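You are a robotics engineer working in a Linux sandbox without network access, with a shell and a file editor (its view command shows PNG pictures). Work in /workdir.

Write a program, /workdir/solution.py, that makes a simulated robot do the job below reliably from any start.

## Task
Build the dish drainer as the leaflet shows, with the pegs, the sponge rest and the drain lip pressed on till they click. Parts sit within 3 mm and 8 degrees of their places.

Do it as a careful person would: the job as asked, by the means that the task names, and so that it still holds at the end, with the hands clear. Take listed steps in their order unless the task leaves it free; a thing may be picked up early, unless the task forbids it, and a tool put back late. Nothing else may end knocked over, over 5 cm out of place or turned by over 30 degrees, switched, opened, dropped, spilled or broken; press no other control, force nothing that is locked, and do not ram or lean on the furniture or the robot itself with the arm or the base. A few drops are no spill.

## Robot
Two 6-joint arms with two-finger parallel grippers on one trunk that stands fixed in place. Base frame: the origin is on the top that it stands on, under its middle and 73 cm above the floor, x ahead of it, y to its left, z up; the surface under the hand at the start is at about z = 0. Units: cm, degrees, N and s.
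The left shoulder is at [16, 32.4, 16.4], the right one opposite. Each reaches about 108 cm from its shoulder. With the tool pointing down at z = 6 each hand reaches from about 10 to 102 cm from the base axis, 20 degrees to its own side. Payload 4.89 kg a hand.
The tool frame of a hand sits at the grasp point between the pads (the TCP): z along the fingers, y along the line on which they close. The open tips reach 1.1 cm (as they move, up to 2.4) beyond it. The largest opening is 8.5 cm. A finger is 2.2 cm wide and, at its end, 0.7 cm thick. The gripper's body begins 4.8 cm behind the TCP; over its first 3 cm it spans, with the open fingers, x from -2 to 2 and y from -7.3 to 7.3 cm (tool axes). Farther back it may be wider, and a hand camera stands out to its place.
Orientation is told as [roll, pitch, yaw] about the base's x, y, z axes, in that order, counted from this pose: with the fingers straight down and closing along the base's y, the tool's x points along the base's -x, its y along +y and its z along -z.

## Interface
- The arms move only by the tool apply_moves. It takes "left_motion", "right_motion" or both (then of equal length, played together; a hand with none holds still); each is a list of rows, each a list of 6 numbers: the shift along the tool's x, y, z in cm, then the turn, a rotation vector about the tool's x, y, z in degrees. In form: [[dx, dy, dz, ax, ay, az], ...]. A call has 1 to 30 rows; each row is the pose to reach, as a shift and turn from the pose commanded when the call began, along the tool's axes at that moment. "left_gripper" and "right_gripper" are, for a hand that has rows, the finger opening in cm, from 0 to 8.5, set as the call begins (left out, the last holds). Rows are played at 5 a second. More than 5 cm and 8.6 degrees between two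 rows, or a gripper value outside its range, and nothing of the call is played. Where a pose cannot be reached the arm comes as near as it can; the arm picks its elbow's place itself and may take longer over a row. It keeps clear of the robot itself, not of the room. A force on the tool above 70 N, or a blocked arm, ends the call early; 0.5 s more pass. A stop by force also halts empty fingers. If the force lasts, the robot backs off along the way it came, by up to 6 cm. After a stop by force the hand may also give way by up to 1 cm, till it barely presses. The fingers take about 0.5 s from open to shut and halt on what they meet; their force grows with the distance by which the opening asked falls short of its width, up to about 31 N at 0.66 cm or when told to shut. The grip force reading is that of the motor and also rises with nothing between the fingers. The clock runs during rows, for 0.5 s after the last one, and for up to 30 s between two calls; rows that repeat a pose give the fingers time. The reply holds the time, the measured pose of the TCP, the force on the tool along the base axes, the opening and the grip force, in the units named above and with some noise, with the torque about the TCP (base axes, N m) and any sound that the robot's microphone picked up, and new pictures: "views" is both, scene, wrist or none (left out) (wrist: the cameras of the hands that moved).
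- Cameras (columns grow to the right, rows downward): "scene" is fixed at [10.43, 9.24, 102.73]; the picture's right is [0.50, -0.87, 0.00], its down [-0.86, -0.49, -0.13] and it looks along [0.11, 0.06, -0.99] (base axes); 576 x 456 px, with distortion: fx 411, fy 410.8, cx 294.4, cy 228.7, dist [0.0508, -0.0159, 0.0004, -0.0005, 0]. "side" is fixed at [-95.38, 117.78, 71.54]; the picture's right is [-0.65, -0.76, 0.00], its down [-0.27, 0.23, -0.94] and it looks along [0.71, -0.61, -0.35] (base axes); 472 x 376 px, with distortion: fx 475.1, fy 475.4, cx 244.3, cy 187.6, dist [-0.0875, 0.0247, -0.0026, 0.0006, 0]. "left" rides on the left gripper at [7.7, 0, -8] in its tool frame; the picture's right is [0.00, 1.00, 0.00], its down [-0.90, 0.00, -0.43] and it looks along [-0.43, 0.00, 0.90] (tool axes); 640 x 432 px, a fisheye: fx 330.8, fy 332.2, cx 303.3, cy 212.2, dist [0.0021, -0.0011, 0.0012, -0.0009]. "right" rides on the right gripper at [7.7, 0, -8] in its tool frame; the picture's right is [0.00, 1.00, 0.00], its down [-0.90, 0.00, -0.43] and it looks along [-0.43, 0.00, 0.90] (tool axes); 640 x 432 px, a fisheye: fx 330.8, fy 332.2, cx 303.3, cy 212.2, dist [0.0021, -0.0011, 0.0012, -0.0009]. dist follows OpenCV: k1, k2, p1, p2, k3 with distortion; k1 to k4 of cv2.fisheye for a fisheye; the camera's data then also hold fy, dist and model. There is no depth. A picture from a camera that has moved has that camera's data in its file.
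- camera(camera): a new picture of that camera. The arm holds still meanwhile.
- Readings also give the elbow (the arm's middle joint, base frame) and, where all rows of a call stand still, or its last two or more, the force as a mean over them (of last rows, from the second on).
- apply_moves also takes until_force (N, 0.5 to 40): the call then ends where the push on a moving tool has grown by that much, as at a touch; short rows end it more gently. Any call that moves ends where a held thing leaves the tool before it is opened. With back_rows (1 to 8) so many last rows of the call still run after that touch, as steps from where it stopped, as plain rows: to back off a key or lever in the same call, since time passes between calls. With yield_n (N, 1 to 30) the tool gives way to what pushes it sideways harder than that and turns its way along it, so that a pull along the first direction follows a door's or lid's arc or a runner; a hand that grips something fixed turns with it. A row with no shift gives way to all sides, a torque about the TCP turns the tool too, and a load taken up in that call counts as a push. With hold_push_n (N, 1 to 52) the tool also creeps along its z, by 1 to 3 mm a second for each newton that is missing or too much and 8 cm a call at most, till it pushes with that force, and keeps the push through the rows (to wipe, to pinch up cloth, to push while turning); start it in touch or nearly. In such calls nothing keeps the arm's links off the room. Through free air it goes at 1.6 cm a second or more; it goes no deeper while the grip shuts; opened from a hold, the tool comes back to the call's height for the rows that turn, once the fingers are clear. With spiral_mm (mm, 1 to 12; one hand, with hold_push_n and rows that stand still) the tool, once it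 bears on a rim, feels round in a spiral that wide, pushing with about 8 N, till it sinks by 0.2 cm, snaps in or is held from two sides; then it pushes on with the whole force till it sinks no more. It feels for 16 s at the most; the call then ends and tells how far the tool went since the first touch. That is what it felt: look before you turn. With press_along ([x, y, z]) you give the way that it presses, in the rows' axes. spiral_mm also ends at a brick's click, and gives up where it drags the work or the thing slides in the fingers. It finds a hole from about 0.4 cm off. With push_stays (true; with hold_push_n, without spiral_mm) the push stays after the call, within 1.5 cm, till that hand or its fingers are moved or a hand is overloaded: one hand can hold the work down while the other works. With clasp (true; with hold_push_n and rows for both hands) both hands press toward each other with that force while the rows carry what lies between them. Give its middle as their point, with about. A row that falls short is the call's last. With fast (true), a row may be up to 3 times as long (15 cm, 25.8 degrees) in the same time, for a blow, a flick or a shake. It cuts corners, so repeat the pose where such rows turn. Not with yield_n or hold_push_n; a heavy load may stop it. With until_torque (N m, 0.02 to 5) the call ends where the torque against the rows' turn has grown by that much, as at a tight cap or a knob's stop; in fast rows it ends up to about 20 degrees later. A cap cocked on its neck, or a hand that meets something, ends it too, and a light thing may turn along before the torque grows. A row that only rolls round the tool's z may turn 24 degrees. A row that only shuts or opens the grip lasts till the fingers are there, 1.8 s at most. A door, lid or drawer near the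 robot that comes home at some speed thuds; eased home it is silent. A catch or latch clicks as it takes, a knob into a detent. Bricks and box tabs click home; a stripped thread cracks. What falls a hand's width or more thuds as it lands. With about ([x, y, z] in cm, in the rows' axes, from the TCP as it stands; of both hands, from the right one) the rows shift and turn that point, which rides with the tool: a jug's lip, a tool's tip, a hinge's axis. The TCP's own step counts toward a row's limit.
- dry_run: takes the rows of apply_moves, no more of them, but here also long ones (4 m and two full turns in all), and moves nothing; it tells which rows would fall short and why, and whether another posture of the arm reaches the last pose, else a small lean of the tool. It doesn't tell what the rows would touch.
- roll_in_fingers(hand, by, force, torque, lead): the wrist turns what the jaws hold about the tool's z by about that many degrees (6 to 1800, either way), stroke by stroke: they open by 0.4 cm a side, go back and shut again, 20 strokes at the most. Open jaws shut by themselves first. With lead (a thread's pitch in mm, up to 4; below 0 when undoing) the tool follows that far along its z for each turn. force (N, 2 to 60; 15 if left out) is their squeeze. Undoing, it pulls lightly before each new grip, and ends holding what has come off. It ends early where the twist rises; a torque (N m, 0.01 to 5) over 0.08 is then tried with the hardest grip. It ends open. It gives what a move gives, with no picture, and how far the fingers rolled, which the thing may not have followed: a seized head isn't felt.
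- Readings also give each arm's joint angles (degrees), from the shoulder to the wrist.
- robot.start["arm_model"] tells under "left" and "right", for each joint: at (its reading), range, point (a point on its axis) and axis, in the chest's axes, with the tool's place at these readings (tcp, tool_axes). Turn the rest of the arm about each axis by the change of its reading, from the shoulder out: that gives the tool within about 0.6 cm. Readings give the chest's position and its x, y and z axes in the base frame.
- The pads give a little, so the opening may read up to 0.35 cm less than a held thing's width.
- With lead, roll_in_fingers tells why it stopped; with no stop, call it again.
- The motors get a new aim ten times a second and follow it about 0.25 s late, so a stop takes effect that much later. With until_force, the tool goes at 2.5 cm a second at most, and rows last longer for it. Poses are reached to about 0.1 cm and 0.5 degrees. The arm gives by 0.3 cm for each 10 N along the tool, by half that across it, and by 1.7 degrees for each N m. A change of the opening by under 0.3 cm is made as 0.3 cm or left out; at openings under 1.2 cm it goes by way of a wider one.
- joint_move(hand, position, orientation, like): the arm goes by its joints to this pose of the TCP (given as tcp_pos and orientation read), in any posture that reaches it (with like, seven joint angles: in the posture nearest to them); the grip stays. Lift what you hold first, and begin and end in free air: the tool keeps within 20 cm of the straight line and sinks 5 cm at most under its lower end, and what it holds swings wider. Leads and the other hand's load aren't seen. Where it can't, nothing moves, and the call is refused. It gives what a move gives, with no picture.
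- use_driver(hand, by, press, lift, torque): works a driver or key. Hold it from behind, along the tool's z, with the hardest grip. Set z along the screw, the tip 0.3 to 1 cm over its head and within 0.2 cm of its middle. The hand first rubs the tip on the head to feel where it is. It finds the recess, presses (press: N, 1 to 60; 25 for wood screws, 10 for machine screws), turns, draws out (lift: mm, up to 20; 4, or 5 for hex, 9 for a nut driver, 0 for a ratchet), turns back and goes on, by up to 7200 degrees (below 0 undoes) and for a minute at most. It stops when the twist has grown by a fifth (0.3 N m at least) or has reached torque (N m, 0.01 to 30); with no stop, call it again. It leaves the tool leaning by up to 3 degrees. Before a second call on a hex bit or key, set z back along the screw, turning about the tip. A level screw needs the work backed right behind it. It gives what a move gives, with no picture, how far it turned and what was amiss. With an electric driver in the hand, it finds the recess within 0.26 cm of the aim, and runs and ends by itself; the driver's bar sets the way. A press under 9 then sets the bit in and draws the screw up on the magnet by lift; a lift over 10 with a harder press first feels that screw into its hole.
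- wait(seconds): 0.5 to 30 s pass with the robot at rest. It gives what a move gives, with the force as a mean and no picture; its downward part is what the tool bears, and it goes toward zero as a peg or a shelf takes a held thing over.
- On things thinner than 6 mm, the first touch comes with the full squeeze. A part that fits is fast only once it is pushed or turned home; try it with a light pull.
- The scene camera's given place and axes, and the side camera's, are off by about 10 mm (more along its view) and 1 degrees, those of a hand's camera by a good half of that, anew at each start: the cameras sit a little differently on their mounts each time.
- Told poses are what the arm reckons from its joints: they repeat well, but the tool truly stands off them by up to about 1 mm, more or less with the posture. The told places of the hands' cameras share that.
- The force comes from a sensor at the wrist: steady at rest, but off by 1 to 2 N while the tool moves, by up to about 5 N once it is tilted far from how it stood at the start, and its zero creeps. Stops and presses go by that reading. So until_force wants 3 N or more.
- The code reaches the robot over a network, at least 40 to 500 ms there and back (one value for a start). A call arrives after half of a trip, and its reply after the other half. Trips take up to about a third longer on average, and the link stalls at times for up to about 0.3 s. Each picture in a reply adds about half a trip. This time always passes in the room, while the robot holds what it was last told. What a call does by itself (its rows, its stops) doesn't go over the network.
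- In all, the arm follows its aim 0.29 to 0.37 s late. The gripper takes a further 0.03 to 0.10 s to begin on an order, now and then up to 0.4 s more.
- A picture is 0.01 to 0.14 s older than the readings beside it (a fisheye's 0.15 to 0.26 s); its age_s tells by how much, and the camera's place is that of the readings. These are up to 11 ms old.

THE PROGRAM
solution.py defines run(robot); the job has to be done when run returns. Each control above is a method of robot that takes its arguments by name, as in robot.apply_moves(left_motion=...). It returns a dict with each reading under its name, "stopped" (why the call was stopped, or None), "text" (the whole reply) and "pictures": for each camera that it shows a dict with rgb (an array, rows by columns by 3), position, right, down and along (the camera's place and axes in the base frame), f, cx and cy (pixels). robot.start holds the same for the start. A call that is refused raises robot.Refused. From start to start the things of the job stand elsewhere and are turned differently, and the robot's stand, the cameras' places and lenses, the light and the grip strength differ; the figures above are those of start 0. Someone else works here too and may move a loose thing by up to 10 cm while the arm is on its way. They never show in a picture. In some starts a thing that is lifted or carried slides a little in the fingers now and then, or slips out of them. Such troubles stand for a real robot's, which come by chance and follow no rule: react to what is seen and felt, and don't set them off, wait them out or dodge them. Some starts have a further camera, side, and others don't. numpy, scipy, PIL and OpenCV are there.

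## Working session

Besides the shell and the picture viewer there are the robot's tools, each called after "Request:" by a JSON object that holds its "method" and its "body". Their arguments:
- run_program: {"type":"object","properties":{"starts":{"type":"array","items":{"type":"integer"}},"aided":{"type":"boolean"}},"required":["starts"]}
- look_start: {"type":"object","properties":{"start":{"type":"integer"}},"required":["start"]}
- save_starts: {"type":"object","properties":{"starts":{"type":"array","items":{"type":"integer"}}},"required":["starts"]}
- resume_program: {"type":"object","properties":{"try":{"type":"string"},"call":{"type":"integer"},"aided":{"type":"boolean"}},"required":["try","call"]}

Start 0 reads:
time_s: 0.0
left_tcp_pos: [32.14, 49.91, 29.71]
left_orientation: [0.0, 0.1, 0.0]
left_wrist_force: [0.0, 0.0, 0.0]
left_moment: [0.0, 0.0, 0.0]
left_finger_gap: 8.53
left_grasp_force: 0.1
left_joint angles: [-46.2, -36.5, 0.0, 121.6, 85.1, 90.1, -46.2]
left_elbow: [-10.99, 23.31, 50.61]
right_tcp_pos: [38.81, 1.72, 33.17]
right_orientation: [0.0, 0.0, 0.0]
right_wrist_force: [0.0, 0.0, 0.0]
right_moment: [0.0, 0.0, 0.0]
right_finger_gap: 8.53
right_grasp_force: 0.0
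right_joint angles: [38.9, 5.2, 0.0, 86.8, 92.0, 90.0, 38.9]
right_elbow: [8.52, -39.1, 58.7]
chest position: [-0.0, 0.01, 16.39]
chest axes: [[1.0, 0.0, 0.0], [0.0, 1.0, 0.0], [0.0, 0.0, 1.0]]
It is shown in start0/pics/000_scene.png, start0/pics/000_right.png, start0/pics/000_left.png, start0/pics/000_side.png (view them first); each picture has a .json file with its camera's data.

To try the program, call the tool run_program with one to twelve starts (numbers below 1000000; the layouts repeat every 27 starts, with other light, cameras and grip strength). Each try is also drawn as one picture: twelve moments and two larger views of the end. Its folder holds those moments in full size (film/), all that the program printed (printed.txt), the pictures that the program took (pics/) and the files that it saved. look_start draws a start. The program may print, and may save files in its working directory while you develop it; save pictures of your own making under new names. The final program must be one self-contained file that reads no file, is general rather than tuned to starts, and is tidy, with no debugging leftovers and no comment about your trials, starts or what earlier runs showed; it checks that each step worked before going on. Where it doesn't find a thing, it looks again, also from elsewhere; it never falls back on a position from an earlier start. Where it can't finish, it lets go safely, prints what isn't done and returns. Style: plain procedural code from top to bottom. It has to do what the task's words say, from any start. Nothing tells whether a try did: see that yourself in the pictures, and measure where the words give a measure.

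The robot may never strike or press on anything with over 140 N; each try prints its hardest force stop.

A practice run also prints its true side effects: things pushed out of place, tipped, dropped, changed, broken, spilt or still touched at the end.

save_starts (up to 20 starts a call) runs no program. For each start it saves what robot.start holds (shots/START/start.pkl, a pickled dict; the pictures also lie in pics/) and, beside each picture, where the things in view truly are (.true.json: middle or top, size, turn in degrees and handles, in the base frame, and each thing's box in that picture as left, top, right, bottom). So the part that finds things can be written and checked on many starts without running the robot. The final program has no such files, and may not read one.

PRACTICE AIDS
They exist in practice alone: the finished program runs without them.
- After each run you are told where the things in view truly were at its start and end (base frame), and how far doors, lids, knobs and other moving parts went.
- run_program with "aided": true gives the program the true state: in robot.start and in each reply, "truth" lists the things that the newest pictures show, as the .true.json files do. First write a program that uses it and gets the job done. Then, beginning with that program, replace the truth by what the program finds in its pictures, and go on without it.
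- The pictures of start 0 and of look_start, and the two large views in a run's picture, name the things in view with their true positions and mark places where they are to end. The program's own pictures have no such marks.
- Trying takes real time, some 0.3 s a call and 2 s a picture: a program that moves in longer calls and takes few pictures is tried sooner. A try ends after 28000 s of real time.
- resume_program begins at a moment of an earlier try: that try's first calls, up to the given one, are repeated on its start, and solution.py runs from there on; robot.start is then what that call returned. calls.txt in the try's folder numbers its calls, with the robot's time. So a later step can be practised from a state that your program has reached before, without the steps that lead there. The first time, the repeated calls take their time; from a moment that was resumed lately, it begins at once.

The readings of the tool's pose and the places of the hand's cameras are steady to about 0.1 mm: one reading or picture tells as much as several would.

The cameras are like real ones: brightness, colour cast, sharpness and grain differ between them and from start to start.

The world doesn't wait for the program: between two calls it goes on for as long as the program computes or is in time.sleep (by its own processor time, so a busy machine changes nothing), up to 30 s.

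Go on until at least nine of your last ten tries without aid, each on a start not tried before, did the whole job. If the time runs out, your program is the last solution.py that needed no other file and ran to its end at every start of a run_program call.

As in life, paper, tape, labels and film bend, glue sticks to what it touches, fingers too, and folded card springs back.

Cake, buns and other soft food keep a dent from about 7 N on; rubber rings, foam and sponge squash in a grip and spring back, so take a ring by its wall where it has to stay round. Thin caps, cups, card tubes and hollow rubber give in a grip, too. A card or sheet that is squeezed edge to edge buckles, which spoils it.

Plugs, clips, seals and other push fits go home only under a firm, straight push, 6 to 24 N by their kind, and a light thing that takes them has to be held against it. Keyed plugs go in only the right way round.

```bash
cd /workdir; ls -laR . | head -50; cat start0/pics/*.json; nproc; free -g; python3 -V
```

```text
.:
total 16
drwxr-xr-x  4 agent agent 4096 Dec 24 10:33 .
drwxr-xr-x 22 root  root  4096 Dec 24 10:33 ..
drwxr-xr-x  2 agent agent 4096 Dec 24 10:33 pics
drwxr-xr-x  3 agent agent 4096 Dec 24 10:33 start0

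./pics:
total 8
drwxr-xr-x 2 agent agent 4096 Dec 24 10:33 .
drwxr-xr-x 4 agent agent 4096 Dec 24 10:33 ..

./start0:
total 12
drwxr-xr-x 3 agent agent 4096 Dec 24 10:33 .
drwxr-xr-x 4 agent agent 4096 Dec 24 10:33 ..
drwxr-xr-x 2 agent agent 4096 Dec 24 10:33 pics

./start0/pics:
total 1316
drwxr-xr-x 2 agent agent   4096 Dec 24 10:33 .
drwxr-xr-x 3 agent agent   4096 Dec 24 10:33 ..
-rw-r--r-- 1 agent agent    271 Jan  1  1970 000_left.json
-rw-r--r-- 1 agent agent 347029 Jan  1  1970 000_left.png
-rw-r--r-- 1 agent agent    267 Jan  1  1970 000_right.json
-rw-r--r-- 1 agent agent 320138 Jan  1  1970 000_right.png
-rw-r--r-- 1 agent agent    272 Jan  1  1970 000_scene.json
-rw-r--r-- 1 agent agent 381839 Jan  1  1970 000_scene.png
-rw-r--r-- 1 agent agent    275 Jan  1  1970 000_side.json
-rw-r--r-- 1 agent agent 263259 Jan  1  1970 000_side.png
{"position": [24.45, 49.99, 37.76], "right": [-0.0001, 1.0, -0.0005], "down": [0.9028, 0.0003, 0.4301], "along": [0.4301, -0.0004, -0.9028], "f": 330.8, "cx": 303.3, "cy": 212.2, "fy": 332.2, "dist": [0.0021, -0.0011, 0.0012, -0.0009], "model": "fisheye", "age_s": 0.203}{"position": [31.15, 1.81, 41.17], "right": [0.0002, 1.0, -0.001], "down": [0.9023, 0.0002, 0.4311], "along": [0.4311, -0.001, -0.9023], "f": 330.8, "cx": 303.3, "cy": 212.2, "fy": 332.2, "dist": [0.0021, -0.0011, 0.0012, -0.0009], "model": "fisheye", "age_s": 0.219}{"position": [10.43, 9.24, 102.73], "right": [0.4973, -0.8676, 0.0], "down": [-0.8605, -0.4932, -0.1278], "along": [0.1109, 0.0635, -0.9918], "f": 411.0, "cx": 294.4, "cy": 228.7, "fy": 410.8, "dist": [0.0508, -0.0159, 0.0004, -0.0005, 0], "model": "radial", "age_s": 0.1}{"position": [-95.38, 117.78, 71.54], "right": [-0.6474, -0.7622, 0.0], "down": [-0.265, 0.2251, -0.9376], "along": [0.7146, -0.607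, -0.3476], "f": 475.1, "cx": 244.3, "cy": 187.6, "fy": 475.4, "dist": [-0.0875, 0.0247, -0.0026, 0.0006, 0], "model": "radial", "age_s": 0.078}2
               total        used        free      shared  buff/cache   available
Mem:               3           0           3           0           0           3
Swap:              0           0           0
Python 3.13.15
```

View /workdir/start0/pics/000_scene.png

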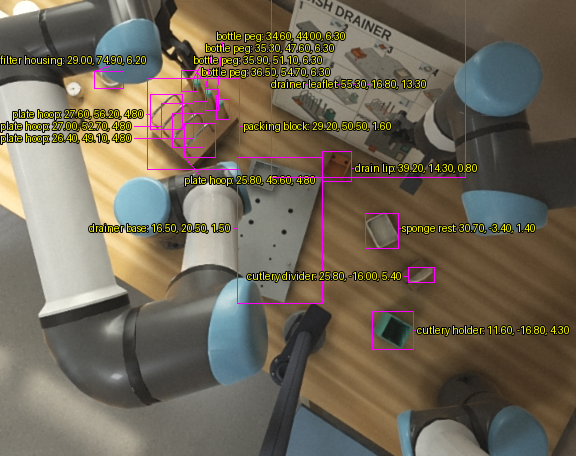

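View /workdir/start0/pics/000_right.png

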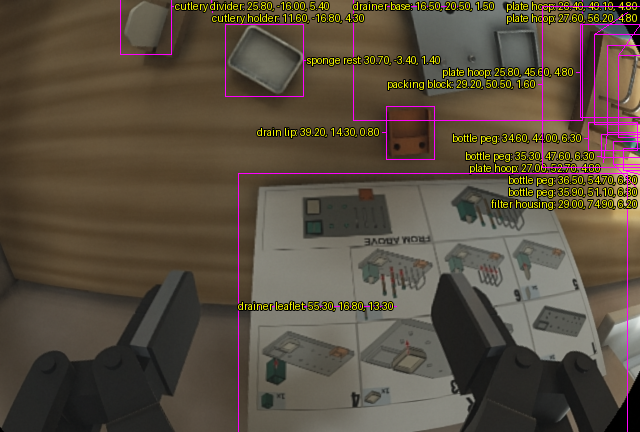

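View /workdir/start0/pics/000_left.png

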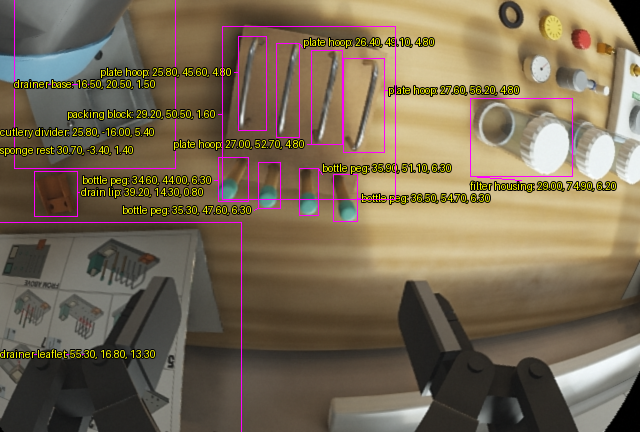

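View /workdir/start0/pics/000_side.png

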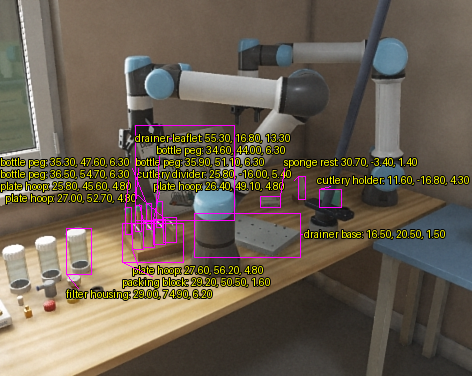

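Request:
{"method": "save_starts", "body": {"starts": [0,1,2,3,4,5,6,7,8,9,10,11,12,13,14,15,16,17,18,19]}}

```text
shots/0: start.pkl, pics/000_scene.true.json, pics/000_right.true.json, pics/000_left.true.json, pics/000_side.true.json
shots/1: start.pkl, pics/000_scene.true.json, pics/000_right.true.json, pics/000_left.true.json, pics/000_side.true.json
shots/2: start.pkl, pics/000_scene.true.json, pics/000_right.true.json, pics/000_left.true.json, pics/000_side.true.json
shots/3: start.pkl, pics/000_scene.true.json, pics/000_right.true.json, pics/000_left.true.json, pics/000_side.true.json
shots/4: start.pkl, pics/000_scene.true.json, pics/000_right.true.json, pics/000_left.true.json, pics/000_side.true.json
shots/5: start.pkl, pics/000_scene.true.json, pics/000_right.true.json, pics/000_left.true.json, pics/000_side.true.json
shots/6: start.pkl, pics/000_scene.true.json, pics/000_right.true.json, pics/000_left.true.json, pics/000_side.true.json
shots/7: start.pkl, pics/000_scene.true.json, pics/000_right.true.json, pics/000_left.true.json, pics/000_side.true.json
shots/8: start.pkl, pics/000_scene.true.json, pics/000_right.true.json, pics/000_left.true.json, pics/000_side.true.json
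shots/9: start.pkl, pics/000_scene.true.json, pics/000_right.true.json, pics/000_left.true.json, pics/000_side.true.json
shots/10: start.pkl, pics/000_scene.true.json, pics/000_right.true.json, pics/000_left.true.json, pics/000_side.true.json
shots/11: start.pkl, pics/000_scene.true.json, pics/000_right.true.json, pics/000_left.true.json, pics/000_side.true.json
shots/12: start.pkl, pics/000_scene.true.json, pics/000_right.true.json, pics/000_left.true.json, pics/000_side.true.json
shots/13: start.pkl, pics/000_scene.true.json, pics/000_right.true.json, pics/000_left.true.json, pics/000_side.true.json
shots/14: start.pkl, pics/000_scene.true.json, pics/000_right.true.json, pics/000_left.true.json, pics/000_side.true.json
shots/15: start.pkl, pics/000_scene.true.json, pics/000_right.true.json, pics/000_left.true.json, pics/000_side.true.json
shots/16: start.pkl, pics/000_scene.true.json, pics/000_right.true.json, pics/000_left.true.json, pics/000_side.true.json
shots/17: start.pkl, pics/000_scene.true.json, pics/000_right.true.json, pics/000_left.true.json, pics/000_side.true.json
shots/18: start.pkl, pics/000_scene.true.json, pics/000_right.true.json, pics/000_left.true.json, pics/000_side.true.json
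shots/19: start.pkl, pics/000_scene.true.json, pics/000_right.true.json, pics/000_left.true.json, pics/000_side.true.json
```

```bash
cd /workdir; ls -R shots | head -40; cat shots/0/pics/*scene*.true.json
```

```text
shots:
0
1
10
11
12
13
14
15
16
17
18
19
2
3
4
5
6
7
8
9

shots/0:
pics
start.pkl

shots/0/pics:
000_left.json
000_left.png
000_left.true.json
000_right.json
000_right.png
000_right.true.json
000_scene.json
000_scene.png
000_scene.true.json
000_side.json
000_side.png
000_side.true.json

{"time_s": 0.0, "things": [{"name": "drainer base", "centre": [16.5, 20.5, 1.5], "size": [32.0, 18.0, 2.9], "yaw": 15.0, "tilt": 0, "foot_top_z": [0.0, 2.9], "box": [237, 157, 322, 303]}, {"name": "plate hoop", "centre": [27.6, 56.2, 4.8], "size": [0.6, 9.2, 8.9], "yaw": -100.0, "tilt": 0, "foot_top_z": [0.4, 9.3], "box": [150, 94, 182, 129]}, {"name": "plate hoop", "centre": [27.0, 52.7, 4.8], "size": [0.6, 9.2, 8.9], "yaw": -100.0, "tilt": 0, "foot_top_z": [0.4, 9.3], "box": [161, 103, 193, 138]}, {"name": "plate hoop", "centre": [26.4, 49.1, 4.8], "size": [0.6, 9.2, 8.9], "yaw": -100.0, "tilt": 0, "foot_top_z": [0.4, 9.3], "box": [172, 113, 203, 147]}, {"name": "plate hoop", "centre": [25.8, 45.6, 4.8], "size": [0.6, 9.2, 8.9], "yaw": -100.0, "tilt": 0, "foot_top_z": [0.4, 9.3], "box": [184, 123, 215, 157]}, {"name": "cutlery holder", "centre": [11.6, -16.8, 4.3], "size": [5.6, 5.6, 8.5], "yaw": 92.0, "tilt": 0, "foot_top_z": [0.0, 8.5], "box": [372, 311, 413, 349]}, {"name": "cutlery divider", "centre": [25.8, -16.0, 5.4], "size": [0.4, 4.9, 10.0], "yaw": -110.0, "tilt": 0, "foot_top_z": [0.4, 10.4], "box": [408, 267, 434, 282]}, {"name": "bottle peg", "centre": [36.5, 54.7, 6.3], "size": [1.6, 1.6, 11.8], "yaw": 80.0, "tilt": 0, "foot_top_z": [0.4, 12.2], "box": [181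, 70, 197, 91]}, {"name": "bottle peg", "centre": [35.9, 51.1, 6.3], "size": [1.6, 1.6, 11.8], "yaw": 80.0, "tilt": 0, "foot_top_z": [0.4, 12.2], "box": [193, 78, 207, 101]}, {"name": "bottle peg", "centre": [35.3, 47.6, 6.3], "size": [1.6, 1.6, 11.8], "yaw": 80.0, "tilt": 0, "foot_top_z": [0.4, 12.2], "box": [205, 89, 218, 110]}, {"name": "bottle peg", "centre": [34.6, 44.0, 6.3], "size": [1.6, 1.6, 11.8], "yaw": 80.0, "tilt": 0, "foot_top_z": [0.4, 12.2], "box": [216, 99, 229, 119]}, {"name": "sponge rest", "centre": [30.7, -3.4, 1.4], "size": [5.6, 7.4, 2.7], "yaw": 148.0, "tilt": 0, "foot_top_z": [0.0, 2.7], "box": [365, 213, 398, 248]}, {"name": "drain lip", "centre": [39.2, 14.3, 0.8], "size": [5.4, 5.7, 1.6], "yaw": -82.0, "tilt": 0, "foot_top_z": [0.0, 1.6], "box": [322, 151, 351, 181]}, {"name": "packing block", "centre": [29.2, 50.5, 1.6], "size": [15.0, 16.7, 3.2], "yaw": -100.0, "tilt": 0, "foot_top_z": [0.0, 3.2], "box": [147, 78, 239, 169]}, {"name": "drainer leaflet", "centre": [55.3, 16.8, 13.3], "size": [42.0, 19.3, 26.5], "yaw": -86.0, "tilt": 0, "foot_top_z": [0.0, 26.5], "box": [271, -3, 465, 177]}, {"name": "filter housing", "centre": [29.0, 74.9, 6.2], "size": [5.6, 5.6, 12.4], "yaw": 90.0, "tilt": 0, "foot_top_z": [0.0, 12.4], "box": [94, 71, 123, 88]}]}
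```

Request:
{"method": "save_starts", "body": {"starts": [20,21,22,23,24,25,26,27,28,29,30,31,32,33,34,35,36,37,38,39]}}

```text
shots/20: start.pkl, pics/000_scene.true.json, pics/000_right.true.json, pics/000_left.true.json, pics/000_side.true.json
shots/21: start.pkl, pics/000_scene.true.json, pics/000_right.true.json, pics/000_left.true.json, pics/000_side.true.json
shots/22: start.pkl, pics/000_scene.true.json, pics/000_right.true.json, pics/000_left.true.json, pics/000_side.true.json
shots/23: start.pkl, pics/000_scene.true.json, pics/000_right.true.json, pics/000_left.true.json, pics/000_side.true.json
shots/24: start.pkl, pics/000_scene.true.json, pics/000_right.true.json, pics/000_left.true.json, pics/000_side.true.json
shots/25: start.pkl, pics/000_scene.true.json, pics/000_right.true.json, pics/000_left.true.json, pics/000_side.true.json
shots/26: start.pkl, pics/000_scene.true.json, pics/000_right.true.json, pics/000_left.true.json, pics/000_side.true.json
shots/27: start.pkl, pics/000_scene.true.json, pics/000_right.true.json, pics/000_left.true.json, pics/000_side.true.json
shots/28: start.pkl, pics/000_scene.true.json, pics/000_right.true.json, pics/000_left.true.json, pics/000_side.true.json
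shots/29: start.pkl, pics/000_scene.true.json, pics/000_right.true.json, pics/000_left.true.json, pics/000_side.true.json
shots/30: start.pkl, pics/000_scene.true.json, pics/000_right.true.json, pics/000_left.true.json, pics/000_side.true.json
shots/31: start.pkl, pics/000_scene.true.json, pics/000_right.true.json, pics/000_left.true.json, pics/000_side.true.json
shots/32: start.pkl, pics/000_scene.true.json, pics/000_right.true.json, pics/000_left.true.json, pics/000_side.true.json
shots/33: start.pkl, pics/000_scene.true.json, pics/000_right.true.json, pics/000_left.true.json, pics/000_side.true.json
shots/34: start.pkl, pics/000_scene.true.json, pics/000_right.true.json, pics/000_left.true.json, pics/000_side.true.json
shots/35: start.pkl, pics/000_scene.true.json, pics/000_right.true.json, pics/000_left.true.json, pics/000_side.true.json
shots/36: start.pkl, pics/000_scene.true.json, pics/000_right.true.json, pics/000_left.true.json, pics/000_side.true.json
shots/37: start.pkl, pics/000_scene.true.json, pics/000_right.true.json, pics/000_left.true.json, pics/000_side.true.json
shots/38: start.pkl, pics/000_scene.true.json, pics/000_right.true.json, pics/000_left.true.json, pics/000_side.true.json
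shots/39: start.pkl, pics/000_scene.true.json, pics/000_right.true.json, pics/000_left.true.json, pics/000_side.true.json
```

```bash
cd /workdir; cat > tab.py <<'E'
import json,glob,pickle,sys
import numpy as np
def truth(s):
    out=[]
    for f in sorted(glob.glob(f'shots/{s}/pics/*.true.json')):
        for t in json.load(open(f))['things']:
            if not any(o['name']==t['name'] and o['centre']==t['centre'] for o in out): out.append(t)
    return out
if __name__=='__main__':
  for s in range(int(sys.argv[1]),int(sys.argv[2])):
    st=pickle.load(open(f'shots/{s}/start.pkl','rb'))
    print('==',s,st['left_tcp_pos'],st['right_tcp_pos'],st['pictures']['scene']['position'], list(st['pictures']))
    T=truth(s); seen={}
    for t in T:
        seen.setdefault(t['name'],[]).append(t)
    for n,l in sorted(seen.items()):
        print('   ',n,len(l),l[0]['centre'],l[0]['size'],l[0]['yaw'])
E
python3 tab.py 0 14; python3 -c "
import pickle
st=pickle.load(open('shots/0/start.pkl','rb'))
for k,v in st.items():
    if k!='pictures': print(k,repr(v))
print({k:v for k,v in st['pictures']['left'].items() if k!='rgb'})
"
```

```text
== 0 [32.14, 49.91, 29.71] [38.81, 1.72, 33.17] [ 10.43   9.24 102.73] ['scene', 'right', 'left', 'side']
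    bottle peg 4 [36.5, 54.7, 6.3] [1.6, 1.6, 11.8] 80.0
    cutlery divider 1 [25.8, -16.0, 5.4] [0.4, 4.9, 10.0] -110.0
    cutlery holder 1 [11.6, -16.8, 4.3] [5.6, 5.6, 8.5] 92.0
    drain lip 1 [39.2, 14.3, 0.8] [5.4, 5.7, 1.6] -82.0
    drainer base 1 [16.5, 20.5, 1.5] [32.0, 18.0, 2.9] 15.0
    drainer leaflet 1 [55.3, 16.8, 13.3] [42.0, 19.3, 26.5] -86.0
    filter housing 1 [29.0, 74.9, 6.2] [5.6, 5.6, 12.4] 90.0
    packing block 1 [29.2, 50.5, 1.6] [15.0, 16.7, 3.2] -100.0
    plate hoop 4 [27.6, 56.2, 4.8] [0.6, 9.2, 8.9] -100.0
    sponge rest 1 [30.7, -3.4, 1.4] [5.6, 7.4, 2.7] 148.0
== 1 [27.19, 89.74, 31.51] [55.96, -4.36, 31.22] [ 41.68  -4.2  117.56] ['scene', 'right', 'left', 'side']
    bottle peg 4 [41.7, 48.2, 6.3] [1.6, 1.6, 11.8] 85.0
    cutlery divider 1 [39.7, -15.8, 5.4] [0.4, 4.9, 10.0] -57.0
    cutlery holder 1 [13.5, 11.0, 4.3] [5.6, 5.6, 8.5] 23.0
    drain lip 1 [15.5, -24.0, 0.8] [5.4, 5.7, 1.6] -164.0
    drainer base 1 [31.9, 15.8, 1.5] [32.0, 18.0, 2.9] -89.0
    drainer leaflet 1 [56.2, 10.4, 13.3] [42.0, 19.3, 26.5] -91.0
    filter housing 2 [34.0, 87.5, 6.2] [5.6, 5.6, 12.4] 90.0
    plate hoop 4 [32.7, 49.0, 4.8] [0.6, 9.2, 8.9] -95.0
    sponge rest 1 [35.8, -5.1, 1.4] [5.6, 7.4, 2.7] -85.0
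== 2 [47.33, -3.26, 28.54] [35.12, -88.74, 32.91] [-10.61 -42.9  142.96] ['scene', 'right', 'left', 'side']
    bottle peg 4 [28.9, 9.8, 6.3] [1.6, 1.6, 11.8] 115.0
    cutlery divider 1 [34.1, -56.6, 5.4] [0.4, 4.9, 10.0] -68.0
    cutlery holder 1 [55.1, -56.3, 4.3] [5.6, 5.6, 8.5] -45.0
    drain lip 1 [37.8, -67.0, 0.8] [5.4, 5.7, 1.6] -107.0
    drainer base 1 [30.2, -29.1, 1.5] [32.0, 18.0, 2.9] -41.0
    drainer leaflet 1 [59.7, -27.6, 13.3] [42.0, 19.3, 26.5] -91.0
    filter housing 1 [34.0, 29.9, 6.2] [5.6, 5.6, 12.4] 90.0
    packing block 1 [25.3, 2.2, 1.6] [15.0, 16.7, 3.2] -65.0
    plate hoop 4 [20.7, 6.0, 4.8] [0.6, 9.2, 8.9] -65.0
    sponge rest 1 [19.5, -56.3, 1.4] [5.6, 7.4, 2.7] 126.0
== 3 [56.1, -2.32, 32.42] [48.67, -54.95, 26.91] [  4.64 -18.31 106.54] ['scene', 'right', 'left', 'side']
    bottle peg 4 [27.5, 16.8, 6.3] [1.6, 1.6, 11.8] 66.0
    cutlery divider 1 [35.2, -46.9, 5.4] [0.4, 4.9, 10.0] -80.0
    cutlery holder 1 [8.1, -15.9, 4.3] [5.6, 5.6, 8.5] -175.0
    drain lip 1 [24.2, -55.3, 0.8] [5.4, 5.7, 1.6] -89.0
    drainer base 1 [32.3, -17.6, 1.5] [32.0, 18.0, 2.9] -84.0
    drainer leaflet 1 [60.1, -5.4, 13.3] [42.0, 19.3, 26.5] -91.0
    plate hoop 4 [19.3, 20.5, 4.8] [0.6, 9.2, 8.9] -114.0
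    slotted block 1 [35.2, -46.9, 1.2] [5.0, 6.4, 2.4] -80.0
    sponge rest 1 [49.3, -44.5, 1.4] [5.6, 7.4, 2.7] 7.0
== 4 [53.55, 16.78, 26.81] [53.87, -35.77, 33.19] [  2.58   6.2  104.12] ['scene', 'right', 'left', 'side']
    bottle peg 4 [35.7, 34.5, 6.3] [1.6, 1.6, 11.8] 83.0
    cutlery divider 1 [31.8, -36.2, 5.4] [0.4, 4.9, 10.0] -88.0
    cutlery holder 1 [34.5, -23.7, 4.3] [5.6, 5.6, 8.5] -98.0
    drain lip 1 [20.8, -39.1, 0.8] [5.4, 5.7, 1.6] -80.0
    drainer base 1 [22.5, -0.6, 1.5] [32.0, 18.0, 2.9] -120.0
    drainer leaflet 1 [53.9, 8.9, 13.3] [42.0, 19.3, 26.5] -97.0
    packing block 1 [28.7, 29.9, 1.6] [15.0, 16.7, 3.2] -97.0
    plate hoop 4 [26.8, 35.6, 4.8] [0.6, 9.2, 8.9] -97.0
    slotted block 1 [31.8, -36.2, 1.2] [5.0, 6.4, 2.4] -88.0
    sponge rest 1 [18.1, -24.2, 1.4] [5.6, 7.4, 2.7] -97.0
== 5 [52.41, 19.96, 24.86] [48.93, -27.53, 28.56] [ 28.14   9.91 106.77] ['scene', 'right', 'left', 'side']
    bottle peg 4 [37.7, 33.3, 6.3] [1.6, 1.6, 11.8] 82.0
    cutlery divider 1 [22.0, -30.1, 5.4] [0.4, 4.9, 10.0] -75.0
    cutlery holder 1 [36.2, -22.8, 4.3] [5.6, 5.6, 8.5] 128.0
    drain lip 1 [41.2, -36.0, 0.8] [5.4, 5.7, 1.6] -18.0
    drainer base 1 [25.6, -2.7, 1.5] [32.0, 18.0, 2.9] 162.0
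    drainer leaflet 1 [56.4, 2.2, 13.3] [42.0, 19.3, 26.5] -89.0
    packing block 1 [30.6, 28.8, 1.6] [15.0, 16.7, 3.2] -98.0
    plate hoop 4 [28.8, 34.5, 4.8] [0.6, 9.2, 8.9] -98.0
    slotted block 1 [22.0, -30.1, 1.2] [5.0, 6.4, 2.4] -75.0
    sponge rest 1 [10.1, -28.6, 1.4] [5.6, 7.4, 2.7] 50.0
== 6 [51.01, 23.49, 29.06] [56.61, -26.71, 27.74] [  6.51  -5.   101.72] ['scene', 'right', 'left', 'side']
    bottle peg 4 [33.1, 32.1, 6.3] [1.6, 1.6, 11.8] 76.0
    cutlery divider 1 [29.1, -20.0, 5.4] [0.4, 4.9, 10.0] -112.0
    cutlery holder 1 [40.6, -19.9, 4.3] [5.6, 5.6, 8.5] 128.0
    drain lip 1 [24.7, -36.6, 0.8] [5.4, 5.7, 1.6] 79.0
    drainer base 1 [29.1, 2.7, 1.5] [32.0, 18.0, 2.9] -13.0
    drainer leaflet 1 [60.4, 5.9, 13.3] [42.0, 19.3, 26.5] -88.0
    packing block 1 [25.5, 28.4, 1.6] [15.0, 16.7, 3.2] -104.0
    plate hoop 4 [24.3, 34.3, 4.8] [0.6, 9.2, 8.9] -104.0
    slotted block 1 [29.1, -20.0, 1.2] [5.0, 6.4, 2.4] -112.0
    sponge rest 1 [33.7, -33.1, 1.4] [5.6, 7.4, 2.7] 86.0
== 7 [39.09, 87.18, 24.47] [56.06, 1.58, 30.9] [ 69.   102.35  78.06] ['scene', 'right', 'left', 'side']
    bottle peg 4 [40.2, 44.7, 6.3] [1.6, 1.6, 11.8] 63.0
    cutlery divider 1 [35.1, -17.9, 5.4] [0.4, 4.9, 10.0] -105.0
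    cutlery holder 1 [38.8, -9.2, 4.3] [5.6, 5.6, 8.5] -148.0
    drain lip 1 [21.2, -26.4, 0.8] [5.4, 5.7, 1.6] 90.0
    drainer base 1 [19.5, 16.8, 1.5] [32.0, 18.0, 2.9] 8.0
    filter housing 3 [34.0, 87.5, 6.2] [5.6, 5.6, 12.4] 90.0
    plate hoop 4 [32.2, 48.8, 4.8] [0.6, 9.2, 8.9] -117.0
    sponge rest 1 [21.3, -11.0, 1.4] [5.6, 7.4, 2.7] 141.0
== 8 [61.84, 17.2, 24.47] [50.81, -23.8, 24.8] [  4.06  -1.67 101.44] ['scene', 'right', 'left', 'side']
    bottle peg 4 [45.1, 27.2, 6.3] [1.6, 1.6, 11.8] 53.0
    cutlery divider 1 [38.0, -27.4, 5.4] [0.4, 4.9, 10.0] -89.0
    cutlery holder 1 [38.4, -12.2, 4.3] [5.6, 5.6, 8.5] -165.0
    drain lip 1 [21.8, -42.2, 0.8] [5.4, 5.7, 1.6] 58.0
    drainer base 1 [34.0, 3.9, 1.5] [32.0, 18.0, 2.9] -180.0
    drainer leaflet 1 [61.9, -5.0, 13.3] [42.0, 19.3, 26.5] -90.0
    packing block 1 [36.7, 26.8, 1.6] [15.0, 16.7, 3.2] -127.0
    plate hoop 4 [37.9, 32.7, 4.8] [0.6, 9.2, 8.9] -127.0
    slotted block 1 [38.0, -27.4, 1.2] [5.0, 6.4, 2.4] -89.0
    sponge rest 1 [25.7, -24.0, 1.4] [5.6, 7.4, 2.7] 78.0
== 9 [47.51, -0.37, 28.72] [42.11, -42.56, 29.71] [ -1.26 -27.62 104.03] ['scene', 'right', 'left', 'side']
    bottle peg 4 [30.6, 27.3, 6.3] [1.6, 1.6, 11.8] 76.0
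    cutlery divider 1 [31.3, -40.1, 5.4] [0.4, 4.9, 10.0] -89.0
    cutlery holder 1 [41.8, -12.0, 4.3] [5.6, 5.6, 8.5] 144.0
    drain lip 1 [44.0, -39.7, 0.8] [5.4, 5.7, 1.6] 62.0
    drainer base 1 [24.3, -10.7, 1.5] [32.0, 18.0, 2.9] -97.0
    drainer leaflet 1 [60.1, -6.6, 13.3] [42.0, 19.3, 26.5] -90.0
    packing block 1 [23.1, 23.6, 1.6] [15.0, 16.7, 3.2] -104.0
    plate hoop 4 [21.9, 29.4, 4.8] [0.6, 9.2, 8.9] -104.0
    slotted block 1 [31.3, -40.1, 1.2] [5.0, 6.4, 2.4] -89.0
    sponge rest 1 [19.3, -34.2, 1.4] [5.6, 7.4, 2.7] 93.0
== 10 [55.78, 5.33, 27.28] [50.79, -40.74, 24.33] [  5.61  -2.97 107.56] ['scene', 'right', 'left', 'side']
    bottle peg 4 [38.0, 27.1, 6.3] [1.6, 1.6, 11.8] 110.0
    cutlery divider 1 [36.3, -31.9, 5.4] [0.4, 4.9, 10.0] -87.0
    cutlery holder 1 [43.2, -3.0, 4.3] [5.6, 5.6, 8.5] 135.0
    drain lip 1 [50.9, -44.1, 0.8] [5.4, 5.7, 1.6] 149.0
    drainer base 1 [25.5, -9.3, 1.5] [32.0, 18.0, 2.9] -91.0
    drainer leaflet 1 [60.7, -8.4, 13.3] [42.0, 19.3, 26.5] -89.0
    packing block 1 [33.8, 19.8, 1.6] [15.0, 16.7, 3.2] -70.0
    plate hoop 4 [29.6, 23.9, 4.8] [0.6, 9.2, 8.9] -70.0
    slotted block 1 [36.3, -31.9, 1.2] [5.0, 6.4, 2.4] -87.0
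    sponge rest 1 [35.2, -44.7, 1.4] [5.6, 7.4, 2.7] 49.0
== 11 [58.52, 10.24, 27.38] [52.9, -46.45, 30.38] [ -1.01  -4.94 106.51] ['scene', 'right', 'left', 'side']
    bottle peg 4 [31.8, 29.6, 6.3] [1.6, 1.6, 11.8] 73.0
    cutlery divider 1 [43.3, -37.2, 5.4] [0.4, 4.9, 10.0] -84.0
    cutlery holder 1 [38.0, -27.4, 4.3] [5.6, 5.6, 8.5] 35.0
    drain lip 1 [33.6, -37.1, 0.8] [5.4, 5.7, 1.6] 57.0
    drainer base 1 [25.5, -10.6, 1.5] [32.0, 18.0, 2.9] -176.0
    drainer leaflet 1 [58.7, -4.2, 13.3] [42.0, 19.3, 26.5] -93.0
    plate hoop 4 [23.2, 32.2, 4.8] [0.6, 9.2, 8.9] -107.0
    slotted block 1 [43.3, -37.2, 1.2] [5.0, 6.4, 2.4] -84.0
    sponge rest 1 [26.8, -28.4, 1.4] [5.6, 7.4, 2.7] -93.0
== 12 [55.24, 9.9, 32.72] [48.66, -35.27, 25.96] [ 22.14 -13.66 103.1 ] ['scene', 'right', 'left', 'side']
    bottle peg 4 [39.5, 31.9, 6.3] [1.6, 1.6, 11.8] 103.0
    cutlery divider 1 [33.8, -31.8, 5.4] [0.4, 4.9, 10.0] -70.0
    cutlery holder 1 [21.9, -42.3, 4.3] [5.6, 5.6, 8.5] 44.0
    drain lip 1 [23.4, -31.7, 0.8] [5.4, 5.7, 1.6] 23.0
    drainer base 1 [26.7, -5.8, 1.5] [32.0, 18.0, 2.9] -50.0
    drainer leaflet 1 [59.6, 0.0, 13.3] [42.0, 19.3, 26.5] -96.0
    packing block 1 [34.5, 25.1, 1.6] [15.0, 16.7, 3.2] -77.0
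    plate hoop 4 [30.8, 29.8, 4.8] [0.6, 9.2, 8.9] -77.0
    slotted block 1 [33.8, -31.8, 1.2] [5.0, 6.4, 2.4] -70.0
    sponge rest 1 [46.9, -31.2, 1.4] [5.6, 7.4, 2.7] 113.0
== 13 [42.33, 54.42, 26.23] [46.96, 6.79, 25.85] [  1.97  29.67 101.37] ['scene', 'right', 'left', 'side']
    bottle peg 4 [31.8, 52.6, 6.3] [1.6, 1.6, 11.8] 103.0
    cutlery divider 1 [34.9, -19.6, 5.4] [0.4, 4.9, 10.0] -95.0
    cutlery holder 1 [44.2, -12.5, 4.3] [5.6, 5.6, 8.5] -16.0
    drain lip 1 [30.2, -6.1, 0.8] [5.4, 5.7, 1.6] -89.0
    drainer base 1 [22.5, 18.4, 1.5] [32.0, 18.0, 2.9] -172.0
    drainer leaflet 1 [52.7, 18.0, 13.3] [42.0, 19.3, 26.5] -92.0
    filter housing 1 [34.0, 69.9, 6.2] [5.6, 5.6, 12.4] 90.0
    packing block 1 [26.8, 45.8, 1.6] [15.0, 16.7, 3.2] -77.0
    plate hoop 4 [23.1, 50.5, 4.8] [0.6, 9.2, 8.9] -77.0
    sponge rest 1 [18.2, -3.6, 1.4] [5.6, 7.4, 2.7] -21.0
stopped None
text 'time_s: 0.0\nleft_tcp_pos: [32.14, 49.91, 29.71]\nleft_orientation: [0.0, 0.1, 0.0]\nleft_wrist_force: [0.0, 0.0, 0.0]\nleft_moment: [0.0, 0.0, 0.0]\nleft_finger_gap: 8.53\nleft_grasp_force: 0.1\nleft_joint angles: [-46.2, -36.5, 0.0, 121.6, 85.1, 90.1, -46.2]\nleft_elbow: [-10.99, 23.31, 50.61]\nright_tcp_pos: [38.81, 1.72, 33.17]\nright_orientation: [0.0, 0.0, 0.0]\nright_wrist_force: [0.0, 0.0, 0.0]\nright_moment: [0.0, 0.0, 0.0]\nright_finger_gap: 8.53\nright_grasp_force: 0.0\nright_joint angles: [38.9, 5.2, 0.0, 86.8, 92.0, 90.0, 38.9]\nright_elbow: [8.52, -39.1, 58.7]\nchest position: [-0.0, 0.01, 16.39]\nchest axes: [[1.0, 0.0, 0.0], [0.0, 1.0, 0.0], [0.0, 0.0, 1.0]]'
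time_s 0.0
left_tcp_pos [32.14, 49.91, 29.71]
left_orientation [0.0, 0.1, 0.0]
left_wrist_force [0.0, 0.0, 0.0]
left_moment [0.0, 0.0, 0.0]
left_finger_gap 8.53
left_grasp_force 0.1
left_joint angles [-46.2, -36.5, 0.0, 121.6, 85.1, 90.1, -46.2]
left_elbow [-10.99, 23.31, 50.61]
right_tcp_pos [38.81, 1.72, 33.17]
right_orientation [0.0, 0.0, 0.0]
right_wrist_force [0.0, 0.0, 0.0]
right_moment [0.0, 0.0, 0.0]
right_finger_gap 8.53
right_grasp_force 0.0
right_joint angles [38.9, 5.2, 0.0, 86.8, 92.0, 90.0, 38.9]
right_elbow [8.52, -39.1, 58.7]
chest position [-0.0, 0.01, 16.39]
chest axes [[1.0, 0.0, 0.0], [0.0, 1.0, 0.0], [0.0, 0.0, 1.0]]
arm_model {'left': {'at': [-46.18, -36.45, 0.0, 121.59, 85.11, 90.06, -46.18], 'range': [[-170.0, 170.0], [-95.0, 112.0], [0.0, 0.0], [2.0, 164.0], [-66.0, 273.0], [-170.0, 170.0], [-175.0, 175.0]], 'point': [[6.0, 42.0, 0.0], [15.96, 32.44, 0.0], [15.96, 32.44, 0.0], [-10.98, 23.3, 34.19], [16.07, 51.48, 37.51], [25.23, 42.68, 37.51], [32.14, 49.9, 27.51]], 'axis': [[0.0, 0.0, -1.0], [-0.7215, 0.6924, 0.0], [0.0, 0.0, 0.0], [-0.7215, 0.6924, 0.0], [0.7215, -0.6924, 0.0], [0.6924, 0.7215, -0.0005], [0.0011, -0.0004, 1.0]], 'slides': [False, False, False, False, False, False, False], 'tcp': [32.13, 49.91, 13.3], 'tool_axes': [[-1.0, 0.0, 0.0011], [0.0, 1.0, 0.0004], [-0.0011, 0.0004, -1.0]]}, 'right': {'at': [38.94, 5.16, 0.0, 86.81, 91.98, 90.0, 38.94], 'range': [[-170.0, 170.0], [-95.0, 112.0], [0.0, 0.0], [2.0, 164.0], [-66.0, 273.0], [-170.0, 170.0], [-175.0, 175.0]], 'point': [[6.0, -42.0, 0.0], [-2.67, -31.27, 0.0], [-2.67, -31.27, 0.0], [8.53, -39.05, 42.33], [39.0, -14.43, 40.99], [31.02, -4.55, 40.99], [38.8, 1.73, 30.99]], 'axis': [[0.0, 0.0, 1.0], [-0.6285, 0.7778, 0.0], [0.0, 0.0, 0.0], [-0.6285, 0.7778, 0.0], [0.6285, -0.7778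, 0.0], [-0.7778, -0.6285, -0.0003], [0.0002, 0.0001, -1.0]], 'slides': [False, False, False, False, False, False, False], 'tcp': [38.81, 1.73, 16.78], 'tool_axes': [[-1.0, 0.0, -0.0002], [0.0, 1.0, 0.0001], [0.0002, 0.0001, -1.0]]}}
{'position': array([24.45, 49.99, 37.76]), 'right': array([-1.e-04,  1.e+00, -5.e-04]), 'down': array([9.028e-01, 3.000e-04, 4.301e-01]), 'along': array([ 4.301e-01, -4.000e-04, -9.028e-01]), 'f': 330.8, 'cx': 303.3, 'cy': 212.2, 'fy': 332.2, 'dist': array([ 0.0021, -0.0011,  0.0012, -0.0009]), 'model': 'fisheye', 'age_s': 0.203}
```

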